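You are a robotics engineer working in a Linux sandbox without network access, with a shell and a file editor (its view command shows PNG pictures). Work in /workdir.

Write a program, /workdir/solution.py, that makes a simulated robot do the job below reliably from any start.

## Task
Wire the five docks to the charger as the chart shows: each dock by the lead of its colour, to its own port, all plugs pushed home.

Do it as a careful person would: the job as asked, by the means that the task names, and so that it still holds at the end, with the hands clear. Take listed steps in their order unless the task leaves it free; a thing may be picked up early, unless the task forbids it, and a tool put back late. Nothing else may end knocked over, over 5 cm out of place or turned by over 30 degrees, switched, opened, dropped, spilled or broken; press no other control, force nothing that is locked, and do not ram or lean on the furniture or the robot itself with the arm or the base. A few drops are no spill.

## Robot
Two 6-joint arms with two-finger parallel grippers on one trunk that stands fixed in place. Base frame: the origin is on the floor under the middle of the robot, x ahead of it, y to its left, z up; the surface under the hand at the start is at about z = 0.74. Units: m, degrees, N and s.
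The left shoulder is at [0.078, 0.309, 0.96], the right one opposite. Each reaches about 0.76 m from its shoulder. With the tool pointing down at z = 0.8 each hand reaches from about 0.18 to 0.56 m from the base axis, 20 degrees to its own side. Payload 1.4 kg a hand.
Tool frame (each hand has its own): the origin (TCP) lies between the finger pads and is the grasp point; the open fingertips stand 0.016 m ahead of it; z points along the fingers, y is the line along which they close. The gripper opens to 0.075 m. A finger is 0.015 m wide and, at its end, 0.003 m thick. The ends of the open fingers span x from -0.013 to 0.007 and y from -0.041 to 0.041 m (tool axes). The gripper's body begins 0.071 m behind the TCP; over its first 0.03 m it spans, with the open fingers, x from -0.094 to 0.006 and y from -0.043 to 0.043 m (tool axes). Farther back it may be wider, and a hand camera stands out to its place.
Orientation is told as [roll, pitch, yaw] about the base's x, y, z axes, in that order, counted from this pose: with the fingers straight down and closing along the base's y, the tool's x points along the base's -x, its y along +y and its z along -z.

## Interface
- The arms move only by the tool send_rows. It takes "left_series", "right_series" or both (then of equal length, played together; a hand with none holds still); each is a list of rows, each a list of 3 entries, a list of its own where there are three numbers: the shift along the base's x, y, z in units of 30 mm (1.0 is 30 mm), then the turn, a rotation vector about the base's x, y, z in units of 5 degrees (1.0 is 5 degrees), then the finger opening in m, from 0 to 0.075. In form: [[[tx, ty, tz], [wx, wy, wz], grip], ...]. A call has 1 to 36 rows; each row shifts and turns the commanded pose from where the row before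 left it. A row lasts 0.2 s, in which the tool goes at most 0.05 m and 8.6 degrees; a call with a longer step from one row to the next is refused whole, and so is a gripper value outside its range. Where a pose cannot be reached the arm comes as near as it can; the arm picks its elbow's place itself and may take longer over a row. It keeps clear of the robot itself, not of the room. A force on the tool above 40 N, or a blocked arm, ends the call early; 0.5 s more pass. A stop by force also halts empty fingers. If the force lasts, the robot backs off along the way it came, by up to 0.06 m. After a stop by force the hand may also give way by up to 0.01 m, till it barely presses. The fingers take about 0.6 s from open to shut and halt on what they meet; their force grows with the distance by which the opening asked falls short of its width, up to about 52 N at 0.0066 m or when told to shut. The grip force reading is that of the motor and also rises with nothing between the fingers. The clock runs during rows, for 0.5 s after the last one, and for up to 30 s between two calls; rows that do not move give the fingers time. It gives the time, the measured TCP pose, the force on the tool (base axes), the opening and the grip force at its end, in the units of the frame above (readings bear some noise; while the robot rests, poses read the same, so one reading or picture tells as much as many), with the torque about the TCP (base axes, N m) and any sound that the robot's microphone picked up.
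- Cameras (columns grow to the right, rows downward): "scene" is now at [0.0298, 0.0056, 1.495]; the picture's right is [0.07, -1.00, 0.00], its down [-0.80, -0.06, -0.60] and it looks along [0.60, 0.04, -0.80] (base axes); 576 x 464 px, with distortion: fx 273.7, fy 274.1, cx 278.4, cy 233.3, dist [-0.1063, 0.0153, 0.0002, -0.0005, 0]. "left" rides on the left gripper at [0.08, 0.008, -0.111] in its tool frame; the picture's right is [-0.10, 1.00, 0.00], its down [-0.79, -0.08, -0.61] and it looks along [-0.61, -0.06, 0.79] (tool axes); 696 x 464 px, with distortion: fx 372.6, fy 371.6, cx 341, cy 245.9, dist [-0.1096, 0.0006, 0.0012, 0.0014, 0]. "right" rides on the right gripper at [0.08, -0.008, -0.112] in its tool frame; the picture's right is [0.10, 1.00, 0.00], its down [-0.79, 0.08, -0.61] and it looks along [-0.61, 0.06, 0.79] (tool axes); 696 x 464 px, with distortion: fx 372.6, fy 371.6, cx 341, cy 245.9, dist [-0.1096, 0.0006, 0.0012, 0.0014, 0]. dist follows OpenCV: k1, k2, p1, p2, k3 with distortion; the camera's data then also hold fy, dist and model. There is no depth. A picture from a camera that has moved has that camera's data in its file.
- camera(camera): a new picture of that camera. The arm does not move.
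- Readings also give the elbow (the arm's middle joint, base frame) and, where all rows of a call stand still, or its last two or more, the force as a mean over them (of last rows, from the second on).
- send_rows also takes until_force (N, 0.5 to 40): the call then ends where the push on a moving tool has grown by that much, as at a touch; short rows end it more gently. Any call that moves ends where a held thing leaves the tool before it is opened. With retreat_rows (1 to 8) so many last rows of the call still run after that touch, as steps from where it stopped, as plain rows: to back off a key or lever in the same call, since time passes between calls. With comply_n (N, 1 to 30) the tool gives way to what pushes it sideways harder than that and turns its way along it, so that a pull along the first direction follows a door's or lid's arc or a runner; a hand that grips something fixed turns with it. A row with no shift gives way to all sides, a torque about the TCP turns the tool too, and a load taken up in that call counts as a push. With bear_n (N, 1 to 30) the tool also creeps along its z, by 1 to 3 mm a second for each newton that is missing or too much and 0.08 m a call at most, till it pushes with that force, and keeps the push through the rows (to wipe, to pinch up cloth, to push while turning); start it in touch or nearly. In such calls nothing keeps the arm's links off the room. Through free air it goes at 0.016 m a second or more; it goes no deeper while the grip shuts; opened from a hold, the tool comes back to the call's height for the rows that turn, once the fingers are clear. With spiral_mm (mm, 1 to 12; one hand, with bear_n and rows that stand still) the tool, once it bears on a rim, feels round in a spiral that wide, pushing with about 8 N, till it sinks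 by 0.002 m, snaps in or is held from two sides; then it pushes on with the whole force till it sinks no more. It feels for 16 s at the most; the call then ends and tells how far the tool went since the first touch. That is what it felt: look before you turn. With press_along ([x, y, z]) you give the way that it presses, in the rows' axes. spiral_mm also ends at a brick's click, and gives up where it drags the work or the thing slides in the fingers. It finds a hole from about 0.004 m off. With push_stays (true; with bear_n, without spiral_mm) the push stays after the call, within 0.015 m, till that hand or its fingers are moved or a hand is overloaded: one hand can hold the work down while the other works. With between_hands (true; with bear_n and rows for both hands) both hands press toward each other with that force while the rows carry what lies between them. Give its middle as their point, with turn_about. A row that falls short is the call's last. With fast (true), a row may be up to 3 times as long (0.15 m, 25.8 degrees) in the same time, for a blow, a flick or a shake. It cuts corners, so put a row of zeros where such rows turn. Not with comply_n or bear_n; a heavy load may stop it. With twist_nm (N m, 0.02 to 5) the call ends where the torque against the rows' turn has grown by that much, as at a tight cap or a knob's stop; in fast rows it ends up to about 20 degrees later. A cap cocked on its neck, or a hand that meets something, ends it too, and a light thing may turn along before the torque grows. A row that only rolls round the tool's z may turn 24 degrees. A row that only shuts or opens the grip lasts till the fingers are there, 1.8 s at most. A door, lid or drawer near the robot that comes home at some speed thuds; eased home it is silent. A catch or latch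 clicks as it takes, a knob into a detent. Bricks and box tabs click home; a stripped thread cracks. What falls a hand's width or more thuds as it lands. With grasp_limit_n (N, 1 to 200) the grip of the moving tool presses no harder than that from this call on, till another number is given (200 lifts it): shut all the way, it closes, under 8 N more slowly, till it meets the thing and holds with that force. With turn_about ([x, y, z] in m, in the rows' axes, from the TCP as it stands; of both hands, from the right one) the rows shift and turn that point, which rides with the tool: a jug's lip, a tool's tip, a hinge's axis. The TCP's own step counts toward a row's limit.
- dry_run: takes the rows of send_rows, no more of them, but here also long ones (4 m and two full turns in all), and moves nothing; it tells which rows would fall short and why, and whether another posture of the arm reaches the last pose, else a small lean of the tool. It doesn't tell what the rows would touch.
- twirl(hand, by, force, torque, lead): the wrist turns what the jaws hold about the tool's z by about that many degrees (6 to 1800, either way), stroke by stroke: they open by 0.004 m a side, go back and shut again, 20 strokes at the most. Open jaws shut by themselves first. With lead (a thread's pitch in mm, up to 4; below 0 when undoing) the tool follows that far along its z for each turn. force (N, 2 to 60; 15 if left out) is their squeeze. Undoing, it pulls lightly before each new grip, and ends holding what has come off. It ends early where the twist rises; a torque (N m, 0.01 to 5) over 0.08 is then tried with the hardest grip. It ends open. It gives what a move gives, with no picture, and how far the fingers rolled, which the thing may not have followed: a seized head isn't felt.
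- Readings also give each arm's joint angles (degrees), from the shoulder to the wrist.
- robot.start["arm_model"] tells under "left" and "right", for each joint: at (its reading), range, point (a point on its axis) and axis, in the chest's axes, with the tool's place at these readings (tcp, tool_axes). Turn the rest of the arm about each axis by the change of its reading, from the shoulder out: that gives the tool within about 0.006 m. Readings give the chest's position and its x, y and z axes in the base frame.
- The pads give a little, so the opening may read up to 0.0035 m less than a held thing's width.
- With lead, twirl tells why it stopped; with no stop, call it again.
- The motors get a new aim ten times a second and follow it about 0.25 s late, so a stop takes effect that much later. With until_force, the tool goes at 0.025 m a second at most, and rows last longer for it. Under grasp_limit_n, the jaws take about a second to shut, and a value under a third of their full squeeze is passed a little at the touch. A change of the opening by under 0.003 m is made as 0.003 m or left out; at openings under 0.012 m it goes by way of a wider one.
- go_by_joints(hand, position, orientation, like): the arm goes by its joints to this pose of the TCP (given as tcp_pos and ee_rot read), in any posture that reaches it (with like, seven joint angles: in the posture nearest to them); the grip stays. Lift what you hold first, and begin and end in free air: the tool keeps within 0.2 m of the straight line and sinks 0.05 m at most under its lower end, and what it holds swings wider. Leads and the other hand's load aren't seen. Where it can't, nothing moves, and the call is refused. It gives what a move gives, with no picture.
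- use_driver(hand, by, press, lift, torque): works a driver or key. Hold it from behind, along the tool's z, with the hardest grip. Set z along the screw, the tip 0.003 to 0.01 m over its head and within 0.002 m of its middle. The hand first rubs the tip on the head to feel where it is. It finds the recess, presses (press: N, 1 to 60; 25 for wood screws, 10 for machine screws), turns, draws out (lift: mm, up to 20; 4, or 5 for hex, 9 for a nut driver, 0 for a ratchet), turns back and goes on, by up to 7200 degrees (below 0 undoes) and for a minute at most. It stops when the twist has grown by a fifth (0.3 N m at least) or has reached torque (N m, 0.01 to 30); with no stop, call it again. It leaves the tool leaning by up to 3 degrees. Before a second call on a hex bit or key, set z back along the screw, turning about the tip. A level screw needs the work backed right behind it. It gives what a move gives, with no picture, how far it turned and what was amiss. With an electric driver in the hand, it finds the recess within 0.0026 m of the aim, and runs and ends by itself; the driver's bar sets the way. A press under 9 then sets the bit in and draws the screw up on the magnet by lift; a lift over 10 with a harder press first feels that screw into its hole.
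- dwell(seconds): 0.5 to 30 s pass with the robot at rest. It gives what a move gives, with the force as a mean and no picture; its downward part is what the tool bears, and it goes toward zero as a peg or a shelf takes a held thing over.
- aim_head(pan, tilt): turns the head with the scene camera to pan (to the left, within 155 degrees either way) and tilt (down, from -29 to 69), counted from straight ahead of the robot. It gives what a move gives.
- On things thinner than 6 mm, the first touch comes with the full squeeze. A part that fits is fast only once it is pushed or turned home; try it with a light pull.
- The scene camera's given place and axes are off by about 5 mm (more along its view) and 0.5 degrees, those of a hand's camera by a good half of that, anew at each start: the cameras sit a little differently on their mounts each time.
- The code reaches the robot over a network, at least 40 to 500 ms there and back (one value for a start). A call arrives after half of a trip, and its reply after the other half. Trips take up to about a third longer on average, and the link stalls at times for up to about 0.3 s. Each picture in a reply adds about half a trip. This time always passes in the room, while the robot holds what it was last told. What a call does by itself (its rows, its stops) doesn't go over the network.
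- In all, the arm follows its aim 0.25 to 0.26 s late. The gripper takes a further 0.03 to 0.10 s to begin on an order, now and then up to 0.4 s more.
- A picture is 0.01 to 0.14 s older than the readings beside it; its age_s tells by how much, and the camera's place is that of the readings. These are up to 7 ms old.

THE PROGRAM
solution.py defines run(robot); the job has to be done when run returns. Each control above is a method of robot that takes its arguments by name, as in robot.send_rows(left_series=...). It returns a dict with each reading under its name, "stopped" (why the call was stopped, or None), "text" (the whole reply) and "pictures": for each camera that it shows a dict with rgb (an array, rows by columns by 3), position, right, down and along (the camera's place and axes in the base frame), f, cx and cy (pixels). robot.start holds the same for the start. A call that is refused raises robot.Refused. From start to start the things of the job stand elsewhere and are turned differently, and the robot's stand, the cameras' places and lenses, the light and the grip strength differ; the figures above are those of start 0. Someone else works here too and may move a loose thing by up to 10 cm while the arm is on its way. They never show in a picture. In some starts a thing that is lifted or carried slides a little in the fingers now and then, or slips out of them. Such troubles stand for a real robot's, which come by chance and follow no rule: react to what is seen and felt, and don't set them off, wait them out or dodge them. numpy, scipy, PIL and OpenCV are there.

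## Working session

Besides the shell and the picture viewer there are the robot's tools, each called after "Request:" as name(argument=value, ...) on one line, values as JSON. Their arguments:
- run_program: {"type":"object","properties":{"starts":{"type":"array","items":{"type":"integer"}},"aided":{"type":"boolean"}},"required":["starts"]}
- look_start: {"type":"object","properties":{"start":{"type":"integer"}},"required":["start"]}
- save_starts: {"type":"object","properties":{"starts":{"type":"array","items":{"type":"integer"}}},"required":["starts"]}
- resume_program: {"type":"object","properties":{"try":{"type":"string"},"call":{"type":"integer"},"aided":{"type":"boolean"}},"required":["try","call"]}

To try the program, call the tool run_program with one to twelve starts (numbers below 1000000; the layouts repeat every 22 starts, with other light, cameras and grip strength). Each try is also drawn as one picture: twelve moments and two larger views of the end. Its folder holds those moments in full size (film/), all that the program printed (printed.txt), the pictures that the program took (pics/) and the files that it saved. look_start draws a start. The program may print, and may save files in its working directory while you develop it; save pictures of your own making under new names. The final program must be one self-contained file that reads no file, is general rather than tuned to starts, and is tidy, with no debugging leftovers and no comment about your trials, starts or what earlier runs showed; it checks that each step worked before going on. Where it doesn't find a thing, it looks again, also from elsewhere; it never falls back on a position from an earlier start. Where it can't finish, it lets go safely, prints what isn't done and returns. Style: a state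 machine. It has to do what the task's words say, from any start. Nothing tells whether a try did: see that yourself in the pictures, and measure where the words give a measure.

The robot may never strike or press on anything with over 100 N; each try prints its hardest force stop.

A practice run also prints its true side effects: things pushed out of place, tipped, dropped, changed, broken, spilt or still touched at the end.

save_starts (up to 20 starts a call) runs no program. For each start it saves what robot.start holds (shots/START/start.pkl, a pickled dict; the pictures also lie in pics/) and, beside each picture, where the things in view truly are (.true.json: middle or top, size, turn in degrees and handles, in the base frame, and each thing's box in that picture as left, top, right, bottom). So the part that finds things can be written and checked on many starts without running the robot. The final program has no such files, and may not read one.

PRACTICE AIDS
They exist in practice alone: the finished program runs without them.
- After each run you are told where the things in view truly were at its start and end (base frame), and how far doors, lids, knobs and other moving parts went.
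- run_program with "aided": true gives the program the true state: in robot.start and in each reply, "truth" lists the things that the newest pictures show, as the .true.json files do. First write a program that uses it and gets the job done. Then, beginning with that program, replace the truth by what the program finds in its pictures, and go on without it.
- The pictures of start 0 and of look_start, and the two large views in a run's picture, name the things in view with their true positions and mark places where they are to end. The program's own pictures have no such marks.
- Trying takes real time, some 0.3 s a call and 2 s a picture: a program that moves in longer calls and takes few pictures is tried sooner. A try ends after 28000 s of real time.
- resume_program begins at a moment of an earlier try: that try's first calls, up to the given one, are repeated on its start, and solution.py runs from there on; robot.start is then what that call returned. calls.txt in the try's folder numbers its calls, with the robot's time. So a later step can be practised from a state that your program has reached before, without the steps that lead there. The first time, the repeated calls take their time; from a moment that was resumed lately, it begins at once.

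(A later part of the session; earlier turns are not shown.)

```bash
cd /workdir; cat src/p7_job.py
```

```text
# ----------------------------------------------------------------------------
# The job as a state machine: each state does one step, checks it and names the next.
#
# Cords that hook each other pull plugs out, so the work goes in this order: the dock
# plugs of the leads that lie the right way round; then the leads that lie the wrong
# way round are drawn out lengthwise to their docks' side; then the charger plugs of
# the former; last the latter, one whole lead at a time.
# ----------------------------------------------------------------------------

HEAD_POSES = [(0, 54), (18, 50), (-18, 50), (8, 44), (-8, 58)]
SURVEY_POSES = [(0, 28, 0, 0.24), (24, 36, -13, 0.21), (-24, 36, 13, 0.21), (0, 42, 0, 0.19)]
LOOK_POSES = [(0, 0, 0, 0.2), (0, 12, 0, 0.2), (0, -12, 0, 0.2), (30, 0, 0, 0.2), (-30, 0, 0, 0.2),
              (0, 24, 0, 0.21), (0, 12, 0, 0.26), (0, 28, 0, 0.28), (0, 0, 0, 0.33), (0, 12, 0, 0.4)]
CHART_POSES = [(-28, 45, 0, 0.5), (-15, 50, 0, 0.5), (-38, 50, 0, 0.5), (0, 50, 0, 0.52), (15, 50, 0, 0.5)]
STROKES = [(18, 3), (25, 0), (29, 0), (33, 0), (22, 4), (36, 0)]    # newtons of push, degrees of rocking
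AIM_HEIGHTS = [0.0008, 0.0023, -0.0007, 0.0008]
NOSE_UP = {"flat": DEG, "small": -DEG}          # a flat plug jams when its nose droops
PROUD = 0.002                                   # a plug that stands out farther is not home
MOST_TRIES, MOST_RESEATS, MOST_SETBACKS = 16, 6, 50


class End:
    """One end of a lead and the socket it belongs in."""

    def __init__(self, lead, kind, socket, name):
        self.lead, self.kind, self.socket, self.name = lead, kind, socket, name
        self.other = self.plug = None
        self.seated = self.snapped = self.doubted = self.waiting = False
        self.crossed = self.told_apart = self.on_its_side = False
        self.tries = self.fumbles = self.reseats = 0
        self.tip_sense = -1
        self.stages, self.tows, self.tugs = [], [], []

    @property
    def home(self):
        return Plug(self.socket.point - EX * BODY / 2, 0, WIDTH[self.kind])

    @property
    def place(self):
        return self.home.centre if self.seated or self.plug is None else self.plug.centre

    @property
    def span(self):
        """From this end's socket to the other's."""
        return self.other.socket.point - self.socket.point

    @property
    def needs_tow(self):
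        if not self.crossed or self.socket.in_dock or self.other.seated or len(self.tows) > 3:
            return False
        return not self.tows or (self.tows[-1] - self.place)[1] * np.sign(self.span[1]) > 0.08

    def swap(self, plug):
        """What was taken for this end is the lead's other one."""
        self.plug, self.other.plug = self.other.plug, plug
        self.told_apart = self.other.told_apart = True

    def rank(self):
        if self.needs_tow:
            step = 1, length(self.span)
        elif self.crossed:
            step = 3, -length(self.span), not self.socket.in_dock
        elif self.socket.in_dock:
            step = 0, -length(self.span)
        else:
            step = 2 if self.other.seated else 4, -self.place[1] * np.sign(self.span[1])
        return step[0] > 2, self.waiting and step[0] < 3, *step


class Wiring:
    def __init__(self, robot):
        self.robot = robot
        self.arms = [Arm(robot, side) for side in SIDES]
        self.fixtures, self.ends = [], []
        self.end = self.grip = self.hold = self.taken = self.head_pose = None
        self.looks = self.setbacks = 0
        self.inspected = False
        self.troubles = Setback, robot.Refused, ValueError, IndexError, cv2.error

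    def run(self):
        state = self.find_layout
        while state:
            try:
                state = state()
            except self.troubles as trouble:
                print(f"{state.__name__}: {trouble}")
                self.setbacks += 1
                state = self.recover if self.setbacks < MOST_SETBACKS else self.finish

    # -- helpers

    def fixed(self):
        return self.fixtures + [box(end.socket.point, [-0.04, -0.009, -0.006], [0, 0.009, 0.006])
                                for end in self.ends if end.seated]

    def obstacles(self, arm):
        return self.fixed() + [box(other.pose[0], [-0.14, -0.09, -0.02], [0.11, 0.09, 0.3])
                               for other in self.arms if other is not arm]

    def go(self, arm, pose):
        anchor = self.end.other.place if self.taken and self.end.other.seated else None
        arm.travel(*route(arm, pose, self.obstacles(arm), anchor))
        arm.settle()

    def park(self, but=None):
        for arm in self.arms:
            place = np.array([0.22, 0.5 * np.sign(arm.linkage.base[1]), 1.0])
            if arm is not but and length(arm.pose[0] - place) > 0.02:
                self.go(arm, (place, tool_axes(0, 0)))

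    def nearest_first(self, point):
        return sorted(self.arms, key=lambda arm: abs(arm.linkage.base[1] - point[1]))

    def head_view(self, number):
        pan, tilt = pose = HEAD_POSES[number % len(HEAD_POSES)]
        if pose != self.head_pose:
            self.robot.aim_head(pan=pan, tilt=tilt)
            self.head_pose = pose
        return View(self.robot.camera(camera="scene")["pictures"]["scene"])

    def views_of(self, point, arms, poses, most):
        """Hand views of a point, from the first few poses of each arm that have room."""
        for arm in arms:
            origin, camera = arm.camera_in_tool()
            left = most
            for yaw, pitch, roll, distance in poses:
                axes = tool_axes(yaw * DEG, pitch * DEG, roll * DEG)
                tcp = point - axes @ (origin + distance * camera @ [0, -np.sin(17 * DEG), np.cos(17 * DEG)])
                if left and room(arm, tcp, axes, arm.grip, self.fixed()) > 0.026:
                    left -= 1
                    self.park(but=arm)
                    self.go(arm, (tcp, axes))
                    yield arm.look()

    def socket_shift(self, view, socket):
        """How far a socket shows from where the arm's model has it."""
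        near = [other for other in self.survey.sockets
                if other.in_dock == socket.in_dock and length(other.point - socket.point) < 0.04]
        shift, score = face_shift(view, near, self.eyes[view.arm].masks(view).max(-1).astype(np.float32))
        if score < 0.3:
            raise Setback("the socket does not show")
        return shift

    # -- states: finding things

    def find_layout(self):
        self.park()
        self.looks += 1
        head = self.head_view(self.looks - 1)
        charger, docks, white = find_fixtures(head)
        self.chart = find_chart(head, white)
        self.survey = Survey(self.arms, head, charger, docks)
        self.fixtures = fixture_boxes(self.survey.feet)
        self.eyes = {"head": Eye(white, table_tint(head)[0])}
        return self.measure_sockets

    def survey_with(self, arm):
        """Shows a hand's camera the charger and the docks on its side, each from several places."""
        survey, views = self.survey, []
        docks = sorted(survey.docks, key=lambda dock: abs(dock.point[1] - arm.linkage.base[1]))
        docks = [dock for dock in docks if dock is docks[0] or dock.point[1] * arm.linkage.base[1] > 0]
        for target in docks + [survey.ports[COUNT // 2]]:
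            group = [target] if target.in_dock else survey.ports
            for yaw, pitch, roll, distance in SURVEY_POSES:
                poses = [(yaw * share, pitch - lower, roll, distance + more)
                         for more in (0, 0.025, 0.05) for share in (1, 0.6, 0.3) for lower in (0, 8, 16, 24)]
                for view in self.views_of(target.point, [arm], poses, 1):
                    reach = 0.015 if not target.in_dock else 0.025 if len(views) > 1 else 0.042
                    if survey.sight(arm, view, group, reach):
                        views.append(view)
                        survey.fit()
                        survey.sight(arm, view, [dock for dock in survey.docks if dock not in group], 0.008)
                        self.fixtures = fixture_boxes(survey.feet)
        if len(views) < 4:
            raise Setback(f"the {arm.side} hand sees too few sockets")
        survey.find_fingertips(arm, views)
        faces = [view.sample(view.rgb, face_grid(dock.point - EZ * 0.008, 0.02, 0.008, 0))
                 for dock in survey.docks for owner, view, _ in dock.sightings if owner is arm]
        self.eyes[arm] = Eye(np.median(tint(faces), (0, 1, 2)), table_tint(*views)[0])

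    def measure_sockets(self):
        survey = self.survey
        for arm in self.arms:
            self.survey_with(arm)
        self.park()
        survey.fit()
        if min(len(socket.sightings) for socket in survey.sockets) < 2:
            raise Setback("a socket was not found")
        for socket in survey.sockets:
            socket.learn_face()
        self.fixtures = fixture_boxes(survey.feet)
        self.planner = Planner(self.arms, self.fixtures)
        return self.read_chart

    def read_chart(self):
        """Reads the chart from the head and, where something hides part of it, also from the hands."""
        survey, columns = self.survey, [(None, 0)] * 3
        from_hands = self.views_of(self.chart[145, 240], self.arms, CHART_POSES, 3)
        for view in itertools.chain([survey.head], from_hands):
            rows = chart_rows(view, self.chart)
            if rows:
                read = map(best_match, chart_scores(rows, survey.docks, survey.ports))
                columns = [max(both, key=lambda match: match[1]) for both in zip(columns, read)]
            matches, margins = zip(*columns)
            if min(margins) > 0.2:
                break
        if min(margins) < 0.13:
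            raise Setback("the chart cannot be read")
        for lead, dock, port in sorted(zip(*matches)):
            name = list(PALETTE)[lead]
            print(f"chart: the {name} lead joins dock {dock + 1} and port {port + 1}, from the left")
            flat = End(lead, "flat", survey.ports[port], f"the {name} lead's charger plug")
            small = End(lead, "small", survey.docks[dock], f"the {name} lead's dock plug")
            flat.other, small.other = small, flat
            self.ends += [flat, small]
        self.looks = 0
        return self.choose

    def follow_lead(self, flat, small):
        """Tells from the head's view which of a lead's loose plugs now lies where."""
        def cost(plugs):
            moved = sum(0.4 if new is None else 0 if end.plug is None else min(length(new.centre - end.place), 0.35)
                        for end, new in zip(loose, plugs))
            both = len(plugs) == 2 and None not in plugs
            return moved + 0.05 * sum(map(seen.index, plugs)) + (0.1 * (plugs[0].width < plugs[1].width) if both else 0)

        loose = [end for end in (flat, small) if not end.seated]
        seen, cord = self.table.plugs[flat.lead] + [None, None], self.table.cord(flat.lead)
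        plugs = min(itertools.permutations(seen, len(loose)), key=cost)
        for end, plug in sorted(zip(loose, plugs), key=lambda pair: pair[1] is None):
            if plug is None and len(cord) and (end.plug is None or length(cord - end.place).min() > 0.04):
                plug = Plug(cord[length(cord - end.other.place).argmax()], 0, WIDTH[end.kind])
            end.plug = plug or end.plug
        if len(loose) == 2 and flat.plug and small.plug:
            flat.crossed = small.crossed = (small.place - flat.place) @ flat.span < 0

    def choose(self):
        """Looks the table over and picks the plug to deal with next."""
        self.park()
        for arm in self.arms:
            if any("pop" in sound for sound in arm.heard):
                for end in self.ends:
                    end.doubted |= end.seated
            arm.heard.clear()
        if any(end.doubted for end in self.ends):
            return self.inspect
        self.table = Tabletop(self.survey.place_head(self.head_view(self.looks)), self.eyes["head"], self.fixed())
        for flat, small in zip(self.ends[::2], self.ends[1::2]):
            self.follow_lead(flat, small)
        return self.take_next

    def take_next(self):
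        ends = [end for end in self.ends if not end.seated and end.tries < MOST_TRIES]
        if ends:
            self.end, self.inspected = min(ends, key=End.rank), False
            return self.locate
        if self.inspected:
            return self.finish
        for end in self.ends:
            end.doubted = end.seated
        self.inspected = True
        return self.inspect

    def spot(self, view, near, reach):
        """Notes the loose plugs of the lead at hand that a view shows; tells if the wanted one is there."""
        end, eye = self.end, self.eyes[view.arm]
        plugs = [plug for plug in plugs_in_view(view, eye.cover(view, end.lead), near, reach)
                 if not end.other.seated or length(plug.centre - end.other.place) > 0.05]
        plugs.sort(key=lambda plug: length(plug.centre - end.place))
        nearer = [plug for plug in plugs
                  if end.plug and length(plug.centre - end.place) < length(plug.centre - end.other.place)]
        for plug in plugs:
            if plug.kind == end.kind or end.other.seated or (end.told_apart and plug in nearer):
                end.plug, self.around = plug, Surroundings(view, eye.masks(view), end.lead, plug)
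                return True
        if nearer:
            end.swap(nearer[0])
        return False

    def locate(self):
        """Finds the plug exactly, from above."""
        end = self.end
        end.tries += 1
        end.fumbles += 1
        guess = end.plug
        if guess is not None:
            pushers = self.planner.pushers(end.home)
            arms = [grip.arm for grip in self.planner.open_grips(guess, self.fixed())
                    if grip.can_push and grip.arm in pushers and not end.needs_tow][:1]
            arms += [arm for arm in self.nearest_first(guess.centre) if arm not in arms]
            for view in self.views_of(guess.centre, arms, LOOK_POSES, 2):
                if self.spot(view, guess.centre, 0.12):
                    return self.plan
                if end.plug is not guess:
                    return self.choose
        return self.search

    def search(self):
        """Looks along the table for a plug that is not where it was thought to be."""
        end = self.end
        self.looks += 1
        if end.fumbles % 2:
            middle = np.mean([socket.point for socket in self.survey.sockets], 0) * [1, 1, 0] - EX * 0.1 + EZ * LYING
            for near in middle + np.outer(np.linspace(-0.5, 0.5, 6), EY):
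                for view in self.views_of(near, self.nearest_first(near)[:1], LOOK_POSES[-3:], 1):
                    if self.spot(view, near, 0.19):
                        return self.locate if end.tries < MOST_TRIES else self.choose
        return self.tug

    # -- states: taking a plug

    def stage_cost(self):
< truncated lines 315-411 >
...self.take(self.grip, self.end.plug)
        self.end.snapped = False
        self.lift()
        return self.set_aside if self.stage else self.carry

    def put_down(self, arm, tcp, axes, away=EZ):
        self.go(arm, (tcp + EZ * 0.04, axes))
        arm.move((tcp + EZ * 0.001, axes), step=0.012, free=False)
        self.taken = None
        arm.set_grip(arm.width + 0.016 * away[2])
        arm.move((tcp + away * HOVER, axes), step=0.02)

    def set_aside(self):
        """Puts the plug down at its stage; one that lay on its side is tipped over there."""
        end, arm, stage = self.end, self.grip.arm, self.stage
        way = *self.grip.pose(stage.centre, stage.yaw), EZ
        if end.on_its_side:
            ways = (self.grip.tipping(stage, sense, self.fixed()) for sense in (end.tip_sense, -end.tip_sense))
            way = next(filter(None, ways), way)
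            end.tip_sense, end.on_its_side = -end.tip_sense, False
        towing = end.needs_tow
        self.put_down(arm, *way)
        end.plug, end.fumbles = stage, 0
        (end.tows if towing else end.stages).append(stage.centre)
        return self.choose if towing or end.tries >= MOST_TRIES else self.locate

    def plan_tug(self, view):
        """The piece of cord to pinch, the grip for it and where to draw it."""
        end = self.end

        def badness(found):
            point, free = found[0].centre, found[1]
            return (abs(length(point - end.place) - 0.07) + 15 * max(0.018 - free, 0)
                    + 10 * max(0.12 - length(point - end.other.place), 0)
                    + sum(0.2 * (length(point - tried) < 0.02) for tried in end.tugs))

        for piece, _ in sorted(cord_pieces(view, self.eyes[view.arm].masks(view), end.lead, end.place), key=badness):
            if piece.axes[:, 0] @ (end.place - piece.centre) < 0:
                piece.yaw = wrap(piece.yaw + np.pi)
            to_plug = end.place - STAGES
            slack = max(length(piece.centre - end.other.place), 0.25) if end.other.seated else np.inf
            cost = (length(STAGES - piece.centre)
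                    + 5 * (length(end.place - piece.centre) + 0.08 - length(to_plug)).clip(0)
                    + 3 * (0.1 - gap(STAGES[..., None, :], 0, self.fixed())).clip(0)
                    + 20 * (length(STAGES - end.other.place) - slack).clip(0))
            cost = (cost[..., None] + self.table.hazard(STAGES, HEADINGS, end.lead) / 2
                    + 0.1 * abs(wrap(HEADINGS - bearing(to_plug)[..., None])))
            grips = [grip for grip in self.planner.open_grips(piece, self.fixed()) if grip.steep]
            choice = self.planner.cheapest(grips, piece, end.other.place, cost, self.fixed())
            if choice:
                return piece, *choice
        return None

    def tug(self):
        """Draws a plug that cannot be seen or taken into the open, by its cord."""
        end = self.end
        if end.plug is None:
            raise Setback(f"neither {end.name} nor its cord shows")
        near = end.place - end.plug.axes[:, 0] * 0.04
        views = self.views_of(near, self.nearest_first(near), LOOK_POSES[6:] + LOOK_POSES[:6], 2)
        piece, grip, stage = next(filter(None, map(self.plan_tug, views)), [None] * 3)
        if piece is None:
            raise Setback(f"no piece of the cord of {end.name} can be taken")
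        end.tugs.append(piece.centre)
        arm = grip.arm
        self.park(but=arm)
        arm.grip = piece.width + SPREAD
        tcp, axes = grip.pose(piece.centre, piece.yaw)
        self.go(arm, (tcp + EZ * HOVER, axes))
        self.descend(arm, tcp, axes)
        if not 0.001 < arm.width < 0.006:
            raise Setback(f"the fingers closed to {arm.width} m on the cord of {end.name}")
        self.taken = arm, tcp, axes
        self.lift()
        self.put_down(arm, *grip.pose(stage.centre, stage.yaw))
        end.fumbles = 0
        return self.choose

    # -- states: plugging in

    def see_hold(self):
        """Looks how the plug sits in the hand; gives the view."""
        arm = self.grip.arm
        view = arm.look()
        if arm.width < 0.008 or self.hold.refit(view, self.eyes[arm], self.end.lead) > 0.35:
            raise Setback(f"{self.end.name} is not in the hand as it should be")
        return view

    def facing(self, tip):
        """The tool's pose that holds the plug straight with its tip at a point."""
        axes = tool_axes(0, np.clip(self.hold.pitch + NOSE_UP[self.end.kind], *PITCH_RANGE))
        return tip - self.hold.plug((np.zeros(3), axes)).tip, axes

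    def back_off(self, arm, tcp, axes, most):
        """How far, up to some most, the hand has room to draw back from a pose."""
        backs = np.arange(most, 0.005, -0.003)
        clear = room(arm, tcp - np.outer(backs[:-1], EX), axes, 0.02, self.fixtures) > 0
        return backs[np.argmax(np.r_[clear, True])]

    def carry(self):
        end, arm = self.end, self.grip.arm
        tcp, axes = self.facing(end.socket.point)
        goal = tcp - EX * self.back_off(arm, tcp, axes, 0.03) + EZ * 0.008
        if end.crossed and end.other.seated:
            high = (goal + end.other.place) / 2 * [1, 1, 0] - EX * 0.11 + EZ * (TABLE + 0.22)
            if room(arm, high, axes, 0.02, self.obstacles(arm)) > 0.02:
                self.go(arm, (high, axes))
        self.go(arm, (goal, axes))
        if length(arm.pose[0] - goal) > 0.025:
            raise Setback(f"{end.name} is held back by its cord")
        self.see_hold()
        return self.align

    def miss(self):
        """How far the plug's tip is from the socket across its face, as the hand's camera sees it."""
        socket, view = self.end.socket, self.see_hold()
        tip = view.on_plane(view.project(self.hold.plug(view.tool).tip), 0, socket.point[0])
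        return tip - socket.point - self.socket_shift(view, socket) - EZ * AIM_HEIGHTS[self.rounds]

    def align(self):
        """Taps the socket's face with the plug's tip till it lands in the socket's mouth."""
        arm, point = self.grip.arm, self.end.socket.point
        if not self.rounds:
            self.aim = self.facing(point)
        (tcp, axes), before = self.aim, 0
        back = self.back_off(arm, tcp, axes, 0.02)
        # Straight ahead of the shoulder the base joint hardly turns on the way in, and would
        # stick anywhere within its friction: a swerve brings it there always from one side.
        base = arm.joints_for(tcp, axes)[0][0]
        swerve = EY * 0.011 * np.sign(base) * (abs(base) < 20 * DEG)
        for tap in range(14):
            arm.move((tcp - EX * back, axes), (tcp - EX * back + swerve, axes), (tcp - EX * back, axes),
                     step=0.007 if swerve.any() else 0.012, free=False)
            arm.travel(np.linspace(tcp - EX * back * 0.8, tcp + EX * 0.002, 6), np.array([axes] * 6),
                       force=(np.outer([0, 0, 0, 0, 1, 2.5], EX), point), hold=3)
            miss = self.miss()
            if abs(self.hold.pitch - np.clip(self.hold.pitch, *PITCH_RANGE)) > 3 * DEG and tap:
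                raise Setback(f"{self.end.name} sits askew in the hand")
            askew = length(spin_between(self.facing(point)[1], axes))
            if abs(miss).max() < 0.001 + 0.00005 * tap and askew < (2 + 0.2 * tap) * DEG:
                self.aim = tcp, axes
                return self.push
            if not tap and not self.rounds:
                short = np.clip(arm.pose[0][0] - tcp[0], -0.005, 0.005)
                miss -= short * (EX + EZ * 0.7 * (short > 0))
            tcp = tcp - miss * np.where(miss * before < 0, 0.6, 1 if abs(miss).max() > 0.003 else 0.7)
            before = miss
            if askew > 1.5 * DEG:
                tcp, axes = self.facing(self.hold.plug((tcp, axes)).tip)
            if length(tcp - self.facing(point)[0]) > 0.025:
                break
        raise Setback(f"{self.end.name} does not come to its socket")

    def stroke(self, force, rocking=0):
        """Pushes the plug along its socket once; tells if it snapped."""
        arm, point, heard = self.grip.arm, self.end.socket.point, len(self.grip.arm.heard)
        tcp, axes = self.aim
        held = 6 if rocking else 4
        pushes = np.r_[np.linspace(0.25, 1, 8), np.ones(held), 0.7, 0.4, 0.1, 0] * force
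        rocks = turn(1, np.r_[np.zeros(7), np.sin(np.arange(1, held + 1) * np.pi / 3), np.zeros(5)] * rocking * DEG)
        arm.follow(point + rocks @ (tcp - point) + EX * 0.006, rocks @ axes, (np.outer(pushes, EX), point), hold=0)
        return any("snap" in sound for sound in arm.heard[heard:])

    def straighten(self):
        """Swings the aim about the socket's mouth, so that the plug in it comes level."""
        (tcp, axes), point = self.aim, self.end.socket.point
        tilt = self.hold.plug(self.see_hold().tool).tilt
        droop = NOSE_UP[self.end.kind] - tilt
        swing = turn(1, -np.clip(droop, -1.5 * DEG, 2.5 * DEG))
        if abs(droop) < 9 * DEG and PITCH_RANGE[0] < np.arccos(-(swing @ axes)[2, 2]) < PITCH_RANGE[1]:
            self.aim = point + swing @ (tcp - point), swing @ axes

    def push(self):
        """Pushes in strokes of growing force till the plug snaps, then once more to its stop.

        Once its tip is in, the socket bears the plug: it is then never pulled out again.
        """
        arm = self.grip.arm
        mouth = arm.pose[0][0]
        for force, rocking in STROKES:
            if self.stroke(force, rocking):
                self.end.snapped = True
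                self.stroke(22)
                return self.release
            if not self.taken or arm.pose[0][0] > mouth + 0.0023:
                self.taken = None
                self.straighten()
            elif abs(self.miss()).max() > 0.002:
                break
        if not self.taken:
            self.end.doubted = True
            return self.release
        self.rounds += 1
        if self.rounds < len(AIM_HEIGHTS):
            return self.align
        raise Setback(f"{self.end.name} does not go into its socket")

    def release(self):
        arm = self.grip.arm
        tcp, axes = arm.pose
        arm.follow(tcp[None], axes[None], hold=2, free=False)
        self.taken, self.end.seated, self.end.plug = None, True, None
        arm.set_grip(arm.width + 0.012)
        arm.move((tcp + [-0.01, 0, 0.045], axes), step=0.02, free=False)
        arm.settle()
        print(f"{self.end.name} is " + ("in, to be looked at" if self.end.doubted else "home"))
        return self.choose

    # -- states: checks, trouble and the end

    def standing_out(self, view, end):
        """How far a plug stands out from its place in its socket; without end if it is not there."""
        guess = end.home
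        try:
            guess.centre += self.socket_shift(view, end.socket)
        except Setback:
            return np.inf
        plug, error = fit_plug(view, self.eyes[view.arm].cover(view, end.lead), guess,
                               [0.003, 0.001, 0, 3 * DEG, 0.0005, 5 * DEG])
        return guess.centre[0] - plug.centre[0] if error < 0.35 else np.inf

    def inspect(self):
        """Looks at each plug that may or may not be home."""
        for end in sorted(self.ends, key=lambda end: end.socket.point[1]):
            if not end.doubted:
                continue
            outs = []
            for view in self.views_of(end.home.centre, self.nearest_first(end.home.centre), LOOK_POSES[5:], 2):
                outs.append(self.standing_out(view, end))
                for near in self.ends:
                    if near is not end and near.doubted and near.seated and length(near.place - end.place) < 0.1:
                        near.doubted = self.standing_out(view, near) > PROUD / 2
                if outs[0] < PROUD / 2 or len(outs) == 2:
                    break
            out = np.mean([out for out in outs if np.isfinite(out)] or np.inf)
            allowed = 2 * PROUD if end.snapped and end.reseats else PROUD
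            end.doubted, end.seated = False, end.seated and out < allowed
            if not end.seated:
                print(f"{end.name} is not home")
                if out < 0.012 and end.reseats < MOST_RESEATS:
                    self.end, end.plug = end, Plug(end.home.centre - EX * out, 0, WIDTH[end.kind])
                    return self.reseat
        return self.choose

    def reseat(self):
        """Takes a plug that hangs in its socket, sets it straight and pushes it home, to be looked at again.

        One that stays stuck is drawn out and put in afresh.
        """
        end, point = self.end, self.end.socket.point
        end.reseats += 1
        self.stage, self.inspected, end.doubted = None, False, True
        self.take(Grip(self.planner.pushers(end.home)[0], PUSH_PITCH), end.plug)
        (arm, tcp, axes), self.taken = self.taken, None
        swing = turn(2, -end.plug.yaw)
        tcp, axes = point + swing @ (tcp - point), swing @ axes
        arm.move((tcp, axes), twist=2 * DEG, free=False)
        if end.reseats % 2 or end.snapped:
            self.aim = tcp + EX * (point[0] - end.plug.tip[0]), axes
            return self.push
        arm.move((tcp - EX * self.back_off(arm, tcp, axes, 0.03), axes), step=0.005, free=False)
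        self.taken = arm, *self.grip.pose((end.home.centre - EX * 0.05) * [1, 1, 0] + EZ * LYING, 0)
        self.see_hold()
        return self.align

    def let_go(self):
        """Sets down what a hand holds, opens the fingers and lifts the hands off the table."""
        if self.taken and self.taken[0].width > 0.001:
            arm = self.taken[0]
            try:
                tcp, axes = arm.pose
                if length(tcp - self.end.home.centre) < 0.03:
                    arm.move((tcp - EX * self.back_off(arm, tcp, axes, 0.03), axes), step=0.012, free=False)
                if tcp[2] > TABLE + 0.022:
                    arm.settle()
                    self.put_down(*self.taken)
            except self.troubles as trouble:
                print(f"setting down: {trouble}")
        self.taken = None
        for arm in self.arms:
            if arm.grip < 0.005:
                arm.set_grip(arm.width + 0.014)
            if arm.pose[0][2] < TABLE + HOVER:
                arm.rise(0.045)
            arm.settle()

    def recover(self):
        if self.end and any(length(arm.pose[0] - self.end.home.centre) < 0.03 for arm in self.arms):
            self.end.doubted = True
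        self.let_go()
        if self.ends:
            return self.choose
        return self.find_layout if self.looks < 2 * len(HEAD_POSES) else self.finish

    def finish(self):
        try:
            self.let_go()
            self.park()
        except self.troubles as trouble:
            print(f"finish: {trouble}")
        left = [end.name for end in self.ends if not end.seated] if self.ends else ["all the wiring"]
        print("not done: " + ", ".join(left) if left else "all five docks are wired")


def run(robot):
    Wiring(robot).run()
```

```bash
cd /workdir; sed -n 310,415p src/p7_job.py
```

```text
        return self.tug

    # -- states: taking a plug

    def stage_cost(self):
        """For each stage and heading, how badly it suits the plug at hand."""
        end, other = self.end, self.end.other
        moves, from_other = STAGES - end.place, STAGES - other.place
        cost = 20 * (length(from_other) - LEASH + 0.03).clip(0) * other.seated
        if end.needs_tow:
            lane = sum(ahead.crossed and ahead.socket.in_dock and length(ahead.span) > length(end.span) + 1e-6
                       for ahead in self.ends)
            cost += 4 * abs(STAGES[..., 0] - other.socket.point[0] + 0.065 + 0.05 * lane)
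            cost += 2 * abs(STAGES[..., 1] - end.socket.point[1] - (0.475 + 0.04 * lane) * np.sign(end.span[1]))
        else:
            cost += sum(0.6 * (length(STAGES - used) < 0.05) for used in end.stages)
            cost += length(moves) + 2 * (-moves @ end.plug.axes[:, 0]).clip(0) + (0.33 - length(from_other)).clip(0)
            cost += 0.5 * length(STAGES - end.home.centre)
        return (cost[..., None] + self.table.hazard(STAGES, HEADINGS, end.lead)
                + 1.5 * (1 - self.planner.readiness(end.home)) + 0.25 * (abs(HEADINGS) - 75 * DEG).clip(0))

    def plan(self):
        """Takes the plug straight home if a grip allows, else first to a better place."""
        end, around = self.end, self.around
        grips = self.planner.open_grips(end.plug, self.fixed())
        if (around.covered or around.pinned) and not end.waiting and end.rank()[2] < 3:
            end.waiting, end.tries, end.fumbles = True, end.tries - 1, end.fumbles - 1
            return self.take_next
        if end.fumbles % 3 == 0 or (around.covered and end.fumbles % 3 == 1):
            return self.tug
        steep = [grip for grip in grips if grip.steep]
        direct = [grip for grip in grips if grip.can_push and grip.arm in self.planner.pushers(end.home)]
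        on_its_side = end.on_its_side or end.kind == "flat" != end.plug.kind
        awkward = on_its_side or end.fumbles > 1 or (around.flanked and len(end.stages) < 3)
        if direct and not end.needs_tow and not (steep and awkward):
            self.grip, self.stage = direct[0], None
            return self.grasp
        cost = self.stage_cost()
        for sense in (end.tip_sense, 0) if on_its_side else (0,):
            choice = self.planner.cheapest(steep or grips, end.plug, end.other.place, cost, self.fixed(), sense)
            if choice:
                self.grip, self.stage = choice
                return self.grasp
        return self.tug

    def last_look(self, grip, guess):
        """Fits a plug from just above it."""
        view, eye, lead = grip.arm.look(), self.eyes[grip.arm], self.end.lead
        if grip.steep:
            along, up = (0.004, 0) if grip.pitch < 20 * DEG else (0.0003, 0.002)
            plug, error = fit_plug(view, eye.cover(view, lead), guess, [along, 0.005, up, 3 * DEG, 0.001, 0])
        else:
            plug, error = fit_from_behind(view, eye, lead, guess)
        if error > 0.3:
            raise Setback(f"{self.end.name} does not lie where it was seen")
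        return plug

    def descend(self, arm, tcp, axes):
        """Lowers the open fingers round what they are to take, and shuts them."""
        arm.move((tcp + EZ * 0.015, axes), (tcp, axes), step=0.008, free=False)
        off = arm.pose[0] - tcp
        if length(off) > 0.003:
            arm.move((tcp - 0.8 * off, axes), step=0.008, free=False)
        if arm.pose[0][2] > tcp[2] + 0.0045:
            raise Setback(f"something is in the fingers' way at {self.end.name}")
        arm.set_grip(0, 4)

    def take(self, grip, guess):
        end, arm = self.end, grip.arm
        self.park(but=arm)
        arm.grip = WIDTH[end.kind] + SPREAD
        tcp, axes = grip.pose(guess.centre, guess.yaw)
        self.go(arm, (tcp + EZ * HOVER, axes))
        arm.move((tcp + EZ * 0.025, axes), step=0.015)
        plug = self.last_look(grip, guess)
        tilt = plug.tilt if grip.room(plug.centre, plug.yaw, self.fixed(), arm.grip, plug.tilt) > 0.002 else 0
        if plug.tilt < tilt - 9 * DEG:
            raise Setback(f"{end.name} lies nose down")
        tcp, axes = grip.pose(plug.centre, plug.yaw, tilt)
        if tilt:
            arm.move((tcp + EZ * 0.025, axes), step=0.015)
        if grip.steep and end.fumbles % 3 == 1:
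            end.fumbles += 1                    # where a steep grip fails, only the cord can be taken
        self.descend(arm, tcp, axes)
        felt = next((name for name, width in FELT.items() if abs(arm.width - width) < 0.001), None)
        end.on_its_side = felt == "on its side"
        if felt == end.other.kind == guess.kind and not end.other.seated:
            end.swap(plug)
        if felt != end.kind and not (end.on_its_side and self.stage):
            raise Setback(f"the fingers closed to {arm.width} m on {end.name}")
        end.plug, plug.width = plug, WIDTH[end.kind]
        self.grip, self.hold, self.taken, self.rounds = grip, Hold(plug, arm.pose), (arm, tcp, axes), 0

    def lift(self):
        """Lifts what was taken; other plugs that lay under its cord may then come free."""
        arm, _, axes = self.taken
        arm.move((arm.pose[0] + EZ * 0.04, axes), step=0.015, free=False)
        for end in self.ends:
            end.waiting = False

    def grasp(self):
        self.take(self.grip, self.end.plug)
        self.end.snapped = False
        self.lift()
        return self.set_aside if self.stage else self.carry
```

```bash
cd /workdir; cat src/p5_plug.py
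```

```text
# ----------------------------------------------------------------------------
# Plugs: found roughly from the head, then fitted to their outline in a hand's view.
# ----------------------------------------------------------------------------

BODY, THICK = 0.027, 0.011
NOSE = BODY / 2 + 0.01                          # from the body's middle to the metal tip's end
WIDTH = {"flat": 0.017, "small": 0.013}
FELT = {"flat": 0.016, "small": 0.012, "on its side": 0.01}     # the opening that reads in a grip
LYING = TABLE + THICK / 2
SIGNS = np.array(list(itertools.product((-1, 1), repeat=3)))
RING = np.stack([np.zeros(8), np.cos(np.arange(8) * np.pi / 4), np.sin(np.arange(8) * np.pi / 4)], -1)
BOOT = np.vstack([RING * 0.0036 - EX * x for x in (BODY / 2, BODY / 2 + 0.0085)])
RISES = np.arange(-0.009, 0.013, 0.0002)
CORD = np.vstack([RING * 0.003 - EX * (BODY / 2 + 0.008), RING * 0.0045 - EX * 0.04 - EZ * 0.002])


class Eye:
    """Tells the leads' colours in one camera, given how it shows the docks and the table."""

    colours = tint(list(PALETTE.values()))

    def __init__(self, white, ground):
        self.white, self.ground = white, ground - white

    def shares(self, rgb):
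        """For each lead, how much of its colour each pixel has."""
        hue, colours = tint(rgb) - self.white - self.ground, self.colours - self.ground
        lean = hue @ colours.T / length(colours)
        return ((lean / length(colours)) * (lean == lean.max(-1, keepdims=True))
                * (lean > length(hue)[..., None] * np.cos(30 * DEG)))

    def masks(self, view):
        """For each lead, the pixels that show it."""
        masks = (self.shares(blur(view.rgb, 0.6)) > 0.42).astype(np.uint8)
        return cv2.morphologyEx(cv2.morphologyEx(masks, cv2.MORPH_OPEN, disc(1)), cv2.MORPH_CLOSE, disc(1))

    def cover(self, view, lead):
        """How much of each pixel the lead covers; not a number where another lead may hide it."""
        masks = self.masks(view)
        mask, others = masks[..., lead], np.delete(masks, lead, -1).max(-1)
        colour = np.exp(self.colours[lead] @ TINT_AXES)
        chroma = blur(view.rgb, 0.6) @ ((colour - colour.mean()) / np.exp(self.white @ TINT_AXES)).astype(np.float32)
        low, high = cv2.erode(chroma, disc(3)), cv2.dilate(chroma, disc(3))
        edge = (chroma - low) / (high - low + 1e-3)
        cover = np.maximum(cv2.erode(mask, disc(2)), edge * cv2.dilate(mask, disc(1)))
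        return np.where(cv2.dilate(cv2.morphologyEx(others, cv2.MORPH_OPEN, disc(2)), disc(2)), np.nan, cover)


class Plug:
    """A plug's place; its own x points to its tip."""

    def __init__(self, centre, yaw, width, tilt=0.0, roll=0.0):
        self.centre, self.width = np.array(centre, float), width
        self.yaw, self.tilt, self.roll = wrap(yaw), tilt, roll

    @property
    def axes(self):
        return turn(2, self.yaw) @ turn(0, self.roll) @ turn(1, -self.tilt)

    @property
    def kind(self):
        return "flat" if self.width > 0.014 else "small"

    @property
    def tip(self):
        return self.centre + self.axes[:, 0] * NOSE

    @property
    def rear(self):
        return self.centre - self.axes[:, 0] * BODY / 2

    def outline(self, view, pixels, corners):
        """How far inside the outline of a convex part each pixel is, from 0 to 1."""
        uv = view.project(self.centre + corners @ self.axes.T)
        hull = uv[cv2.convexHull(uv.astype(np.float32), returnPoints=False)[:, 0]]
        out = (np.roll(hull, -1, 0) - hull)[:, ::-1] * [1, -1]
        out /= length(out)[:, None] + 1e-9
        return np.clip(0.5 - (pixels @ out.T - (hull * out).sum(1)).max(1) / 3, 0, 1)

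    def misfit(self, view, pixels, cover, glare=False):
        """Difference between a lead's cover of some pixels and this plug's outline.

        With glare, the top face need not show the lead's colour.
        """
        half = np.array([BODY, self.width, THICK]) / 2
        body = (SIGNS[:, None] * (half - 0.0007 * (1 - np.eye(3)))).reshape(-1, 3)
        least = solid = np.maximum(self.outline(view, pixels, body), self.outline(view, pixels, BOOT))
        most = np.maximum(solid, self.outline(view, pixels, CORD))
        if (view.origin - self.centre) @ self.axes[:, 0] > half[0]:
            metal = SIGNS * [0.005, half[1] - 0.002, 0.0028] + EX * (NOSE - 0.005)
            least = least * (1 - self.outline(view, pixels, metal))
        if glare:
            top = self.outline(view, pixels, SIGNS * [half[0], half[1] + 0.002, 0.004] + EZ * (half[2] + 0.003))
            least, most = self.outline(view, pixels, body) * (1 - top), np.maximum(most, top)
        return cover - np.clip(cover, least, most), least


def window(view, cover, point, radius):
    """Every other pixel round a point, and the cover there."""
    r = radius * view.lens[0, 0] / max((point - view.origin) @ view.axes[:, 2], 0.08)
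    rows, columns = np.indices(cover.shape)
    pixels = np.stack([columns, rows], -1)[((rows + columns) % 2 == 0) & ~np.isnan(cover)]
    pixels = pixels[length(pixels - view.project(point)) < r]
    return pixels.astype(float), cover[pixels[:, 1], pixels[:, 0]]


def fit_plug(view, cover, guess, doubt, glare=False):
    """Refines a plug in a view; doubt: of its x, y, z, yaw, width and tilt about its front edge.

    Glare goes with a view from behind, where colour outside the outline is mostly the cord.
    Gives the plug and the share of its outline that the picture contradicts.
    """
    pixels = window(view, cover, guess.centre, 0.028)

    def plug(x):
        x = (x - 1) * doubt
        new = Plug(guess.centre, guess.yaw + x[3], guess.width + x[4], guess.tilt + x[5], guess.roll)
        new.centre += guess.axes @ (x[:3] - EZ * np.sin(x[5]) * BODY / 2)
        return new

    def misfit(x):
        errors = plug(x).misfit(view, *pixels, glare)[0]
        return np.r_[errors / np.hypot(1, glare * errors.clip(0) / 0.4), x - 1]

    rises = np.arange(-2.25, 2.3, 0.5) if doubt[2] else [0.0]
    tilts = [0, -1, -2, -3] if doubt[5] else [0]
    start = min((np.array([0, 0, z, 0, 0, tilt]) + 1 for z in rises for tilt in tilts), key=lambda x: length(misfit(x)))
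    best = plug(least_squares(misfit, start, diff_step=1e-3, max_nfev=25, xtol=1e-3).x)
    errors, inside = best.misfit(view, *pixels, glare)
    return best, ((errors ** 2 * np.where(errors < 0, 1, 0.25)).sum() + 5) / (inside.sum() + 5)


def front_edge(view, eye, lead, plug):
    """For each rise of a plug's front edge, seen from behind: does its colour end there, and how sharply."""
    across = np.linspace(-0.27, 0.27, 13)[:, None] * plug.width
    edge = EX * (BODY / 2 - 0.001) + EZ * (THICK / 2 + RISES[:, None, None]) + EY * across
    strip = view.sample(view.rgb, plug.centre + edge @ plug.axes.T, cv2.INTER_CUBIC).mean(1)
    rgb = ndimage.gaussian_filter1d(strip / np.exp(eye.white @ TINT_AXES), 1.0, axis=0)
    hue, (u, v) = tint(rgb + 8), eye.colours[lead] / length(eye.colours[lead])
    noise = 0.02 + 1 / (abs(rgb).mean(1) + 2)
    coloured = ((hue @ [u, v] - abs(hue @ [v, -u]) / 2 - noise) / 0.05).clip(0, 1)
    sharp = length(np.gradient(np.sqrt(rgb.clip(0) + 10), axis=0))
    return ndimage.convolve1d(coloured, np.sign(np.arange(-12, 13)) / 12, mode="nearest"), sharp / (sharp + 0.3)


def edge_tilt(ends, sharp):
    """The tilt that brings the front edge to the sharpest line near where the colour ends."""
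    near = np.exp(-((RISES - RISES[ends.argmax()]) / 0.0015) ** 2 / 2)
    return np.arcsin(RISES[(sharp * near).argmax()] / BODY)


class Hold:
    """How a plug sits in a hand: where its rear face is, and the tool's pitch that makes it level."""

    def __init__(self, plug, tool):
        tcp, axes = tool
        self.rear, self.width = (plug.rear - tcp) @ axes * [1, 0, 1], plug.width
        self.pitch = self.first_pitch = np.arccos(-axes[2, 2]) - plug.tilt
        self.evidence = np.zeros((2, len(RISES)))

    def plug(self, tool, pitch=None):
        tcp, axes = tool
        own = axes @ tool_axes(0, self.pitch if pitch is None else pitch).T
        yaw, roll, dip = Rotation.from_matrix(own).as_euler("ZXY")
        return Plug(tcp + axes @ self.rear + own[:, 0] * BODY / 2, yaw, self.width, -dip, roll)

    def refit(self, view, eye, lead):
        """Takes in one more picture from the hand; gives the share of the outline that it contradicts."""
        tcp, axes = view.tool
        doubt = [0, 0.001, 0.003, 0, 0.0003, 0]
        plug, error = fit_plug(view, eye.cover(view, lead), self.plug(view.tool), doubt, glare=True)
        self.rear = (plug.rear - tcp) @ axes
        ends, sharp = front_edge(view, eye, lead, self.plug(view.tool, self.first_pitch))
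        jump = (RISES - np.sin(self.first_pitch - self.pitch) * BODY) / (0.005 if self.evidence.any() else 0.014)
        self.evidence = 0.6 * self.evidence + [ends - jump ** 2, sharp]
        self.pitch = self.first_pitch - edge_tilt(*self.evidence)
        return error


def fit_from_behind(view, eye, lead, guess):
    """Fits a plug that is about to be taken from behind. A cord that arches lifts its rear."""
    cover, doubt = eye.cover(view, lead), [0.0003, 0.005, 0.002, 3 * DEG, 0.001]
    plug, error = fit_plug(view, cover, guess, doubt + [0], glare=True)
    ends, sharp = front_edge(view, eye, lead, plug)
    ends = ends - (RISES / 0.014) ** 2
    plug.centre[2] -= 0.001                     # glare makes the top face look higher
    if ends.max() > 0.8:
        tilt, rear = edge_tilt(ends, sharp), plug.rear
        plug.tilt = tilt if tilt < -3.5 * DEG else 0.0
        plug.centre += rear - plug.rear
        return plug, error
    tilted, less = fit_plug(view, cover, guess, doubt + [8 * DEG])
    if tilted.rear[2] > guess.rear[2] + 0.0065 and less < error + 0.05:
        return tilted, less * 0.75
    return plug, error


def table_grid(near, reach):
    """Points a millimetre apart, at the height of a lying plug's middle."""
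    steps = np.arange(-reach, reach, 0.001)
    return np.stack(np.meshgrid(near[0] + steps, near[1] + steps, [LYING], indexing="ij"), -1)[:, :, 0]


def plugs_in_view(view, cover, near, reach):
    """The plugs of one lead that lie on the table within a reach of a place."""
    grid = table_grid(near, reach)
    flat = view.sample(cover, grid)
    hidden = np.isnan(flat)
    flat[hidden] = (blur(np.nan_to_num(flat), 4) / (blur(~hidden, 4) + 1e-3))[hidden] > 0.4
    body = cv2.morphologyEx(flat, cv2.MORPH_OPEN, disc(5))
    found = []
    for at in peaks(blur(flat, 5) * cv2.dilate(cv2.erode(flat, disc(5)), disc(2)), 0.5, 22, 3):
        close = length(grid - grid[tuple(at)]) < 0.022
        centre = np.average(grid[close], 0, body[close] + 1e-9)
        pixels = window(view, cover, centre, 0.032)
        guesses = [Plug(centre, yaw, 0.015) for yaw in np.arange(0, 360, 15) * DEG]
        errors = np.array([(guess.misfit(view, *pixels)[0] ** 2).sum() for guess in guesses])
        ends = (errors.argmin(), (errors.argmin() + 12) % 24)
        plug, error = min((fit_plug(view, cover, guesses[k], [.005, .005, 0, 15 * DEG, .002, 0]) for k in ends),
                          key=lambda fit: fit[1])
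        if error < 0.25 and 0.009 < plug.width < 0.02:
            found.append(plug)
    return found


class Surroundings:
    """How other leads lie round a plug, as a hand sees it from above."""

    def __init__(self, view, masks, lead, plug):
        grid = table_grid(plug.centre, 0.11)
        own = view.sample(masks[..., lead].copy(), grid)
        others = view.sample(np.delete(masks, lead, -1).max(-1), grid)
        x, y, _ = np.moveaxis((grid - plug.centre) @ plug.axes, -1, 0)
        beside = abs(y) - plug.width / 2
        self.covered = others[(beside < -0.002) & (x > -0.02) & (x < BODY / 2)].sum() > 12
        self.flanked = others[(beside < 0.011) & (x > -0.016) & (x < 0.01)].sum() > 12
        labels = cv2.connectedComponents(own)[1]
        joined = np.isin(labels, labels[(beside < 0) & (abs(x) < BODY / 2) & (own > 0)])
        near, beyond = (cv2.dilate(part.astype(np.uint8), disc(10)) for part in (joined, own & ~joined))
        self.pinned = (near & beyond & others)[np.hypot(x, y) < 0.1].sum() > 12


def cord_pieces(view, masks, lead, near):
    """Straight pieces of a lead's cord round a place, each with its distance from any other lead or plug."""
    grid = table_grid(near, 0.16) - EZ * 0.003
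    own = view.sample(masks[..., lead].copy(), grid)
    others = view.sample(np.delete(masks, lead, -1).max(-1), grid) | cv2.morphologyEx(own, cv2.MORPH_OPEN, disc(4))
    clear = cv2.distanceTransform(1 - others, cv2.DIST_L2, 3) * 0.001
    points = grid[own > 0]
    for point, free in zip(points[::25], clear[own > 0][::25]):
        piece = points[length(points - point) < 0.014]
        if len(piece) > 40 and free > 0.005:
            _, spread, directions = np.linalg.svd(piece - piece.mean(0), full_matrices=False)
            if spread[1] < 0.27 * spread[0]:
                yield Plug(piece.mean(0), bearing(directions[0]), 0.007), free


class Tabletop:
    """The head's view of the table: its extent, where the leads run and their loose plugs."""

    def __init__(self, view, eye, hiding):
        free = np.ones(view.rgb.shape[:2], np.uint8)
        for low, high in hiding:
            corners = view.project((low + high) / 2 + SIGNS * (high - low) / 2)
            cv2.fillConvexPoly(free, cv2.convexHull(corners.round().astype(np.int32)), 0)
        points = MAP + EZ * LYING
        top, free = view.sample(view.rgb, points, cv2.INTER_CUBIC), view.sample(free, points, cv2.INTER_NEAREST)
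        plain = (length(tint(blur(top, 1.5)) - eye.white - eye.ground) < 0.08) & (top.sum(-1) > 120)
        plain = cv2.morphologyEx(plain.astype(np.uint8), cv2.MORPH_CLOSE, disc(5))
        surface = np.zeros_like(plain)
        parts = blobs(cv2.morphologyEx(plain, cv2.MORPH_OPEN, disc(8)), 1)
        if not parts:
            raise Setback("no table in view")
        cv2.fillConvexPoly(surface, cv2.convexHull(parts[0].astype(np.int32)), 1)
        self.inland = cv2.distanceTransform(np.pad(surface, 1), cv2.DIST_L2, 3)[1:-1, 1:-1] * CELL
        self.shares = ((eye.shares(top) - 0.15) / 0.85).clip(0, 1) * (surface * free)[..., None]
        self.plugs = [self.find_plugs(share) for share in np.moveaxis(self.shares, -1, 0)]

    def cord(self, lead):
        """Points of the table where a lead shows."""
        parts = blobs(self.shares[..., lead] > 0.2, 25)
        return np.vstack([np.empty((0, 3))] + [MAP[part[:, 1], part[:, 0]] + EZ * LYING for part in parts])

    @staticmethod
    def at(image, points):
        cells = ((points - MAP[0, 0])[..., :2] / CELL).round().astype(int).clip(0, np.array(MAP.shape[:2]) - 1)
        return image[tuple(np.moveaxis(cells, -1, 0))]

    def hazard(self, points, headings, lead):
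        """For points and headings of a lead, a cost for being near another lead or the table's edge."""
        others = np.delete(self.shares, lead, -1).max(-1) < 0.3
        clear = self.at(cv2.distanceTransform(others.astype(np.uint8), cv2.DIST_L2, 3), points) * CELL
        tails = points[..., None, :] - 0.08 * turn(2, headings)[..., 0]
        return ((8 * (0.025 - clear).clip(0) + 20 * (0.055 - self.at(self.inland, points)).clip(0))[..., None]
                + 20 * (0.03 - self.at(self.inland, tails)).clip(0))

    @staticmethod
    def find_plugs(share):
        found = []
        for at in peaks(blur(share, 2.2), 0.6, 14, 3):
            centre = MAP[tuple(at)]
            for _ in range(3):
                weight = share * (length(MAP - centre) < 0.017)
                centre = np.average(MAP.reshape(-1, 3), 0, weight.ravel())
            near = length(MAP - centre) < 0.05
            offsets, weight = MAP[near] - centre, share[near]
            yaws = np.arange(0, 360, 5) * DEG
            x, y, _ = np.moveaxis(offsets @ turn(2, yaws), -1, 0)
            body = (abs(x) < BODY / 2 + 0.002) & (abs(y) < 0.008)
            tail = (x < -BODY / 2) & (x > -0.035) & (abs(y) < 0.005)
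            best = ((body + tail * 1.0 - (x > BODY / 2 + 0.003)) @ weight).argmax()
            width = weight @ ((abs(x[best]) < 0.01) & (abs(y[best]) < 0.016)) * CELL ** 2 / 0.02
            found.append(Plug(centre + EZ * LYING, yaws[best], width))
        return found
```

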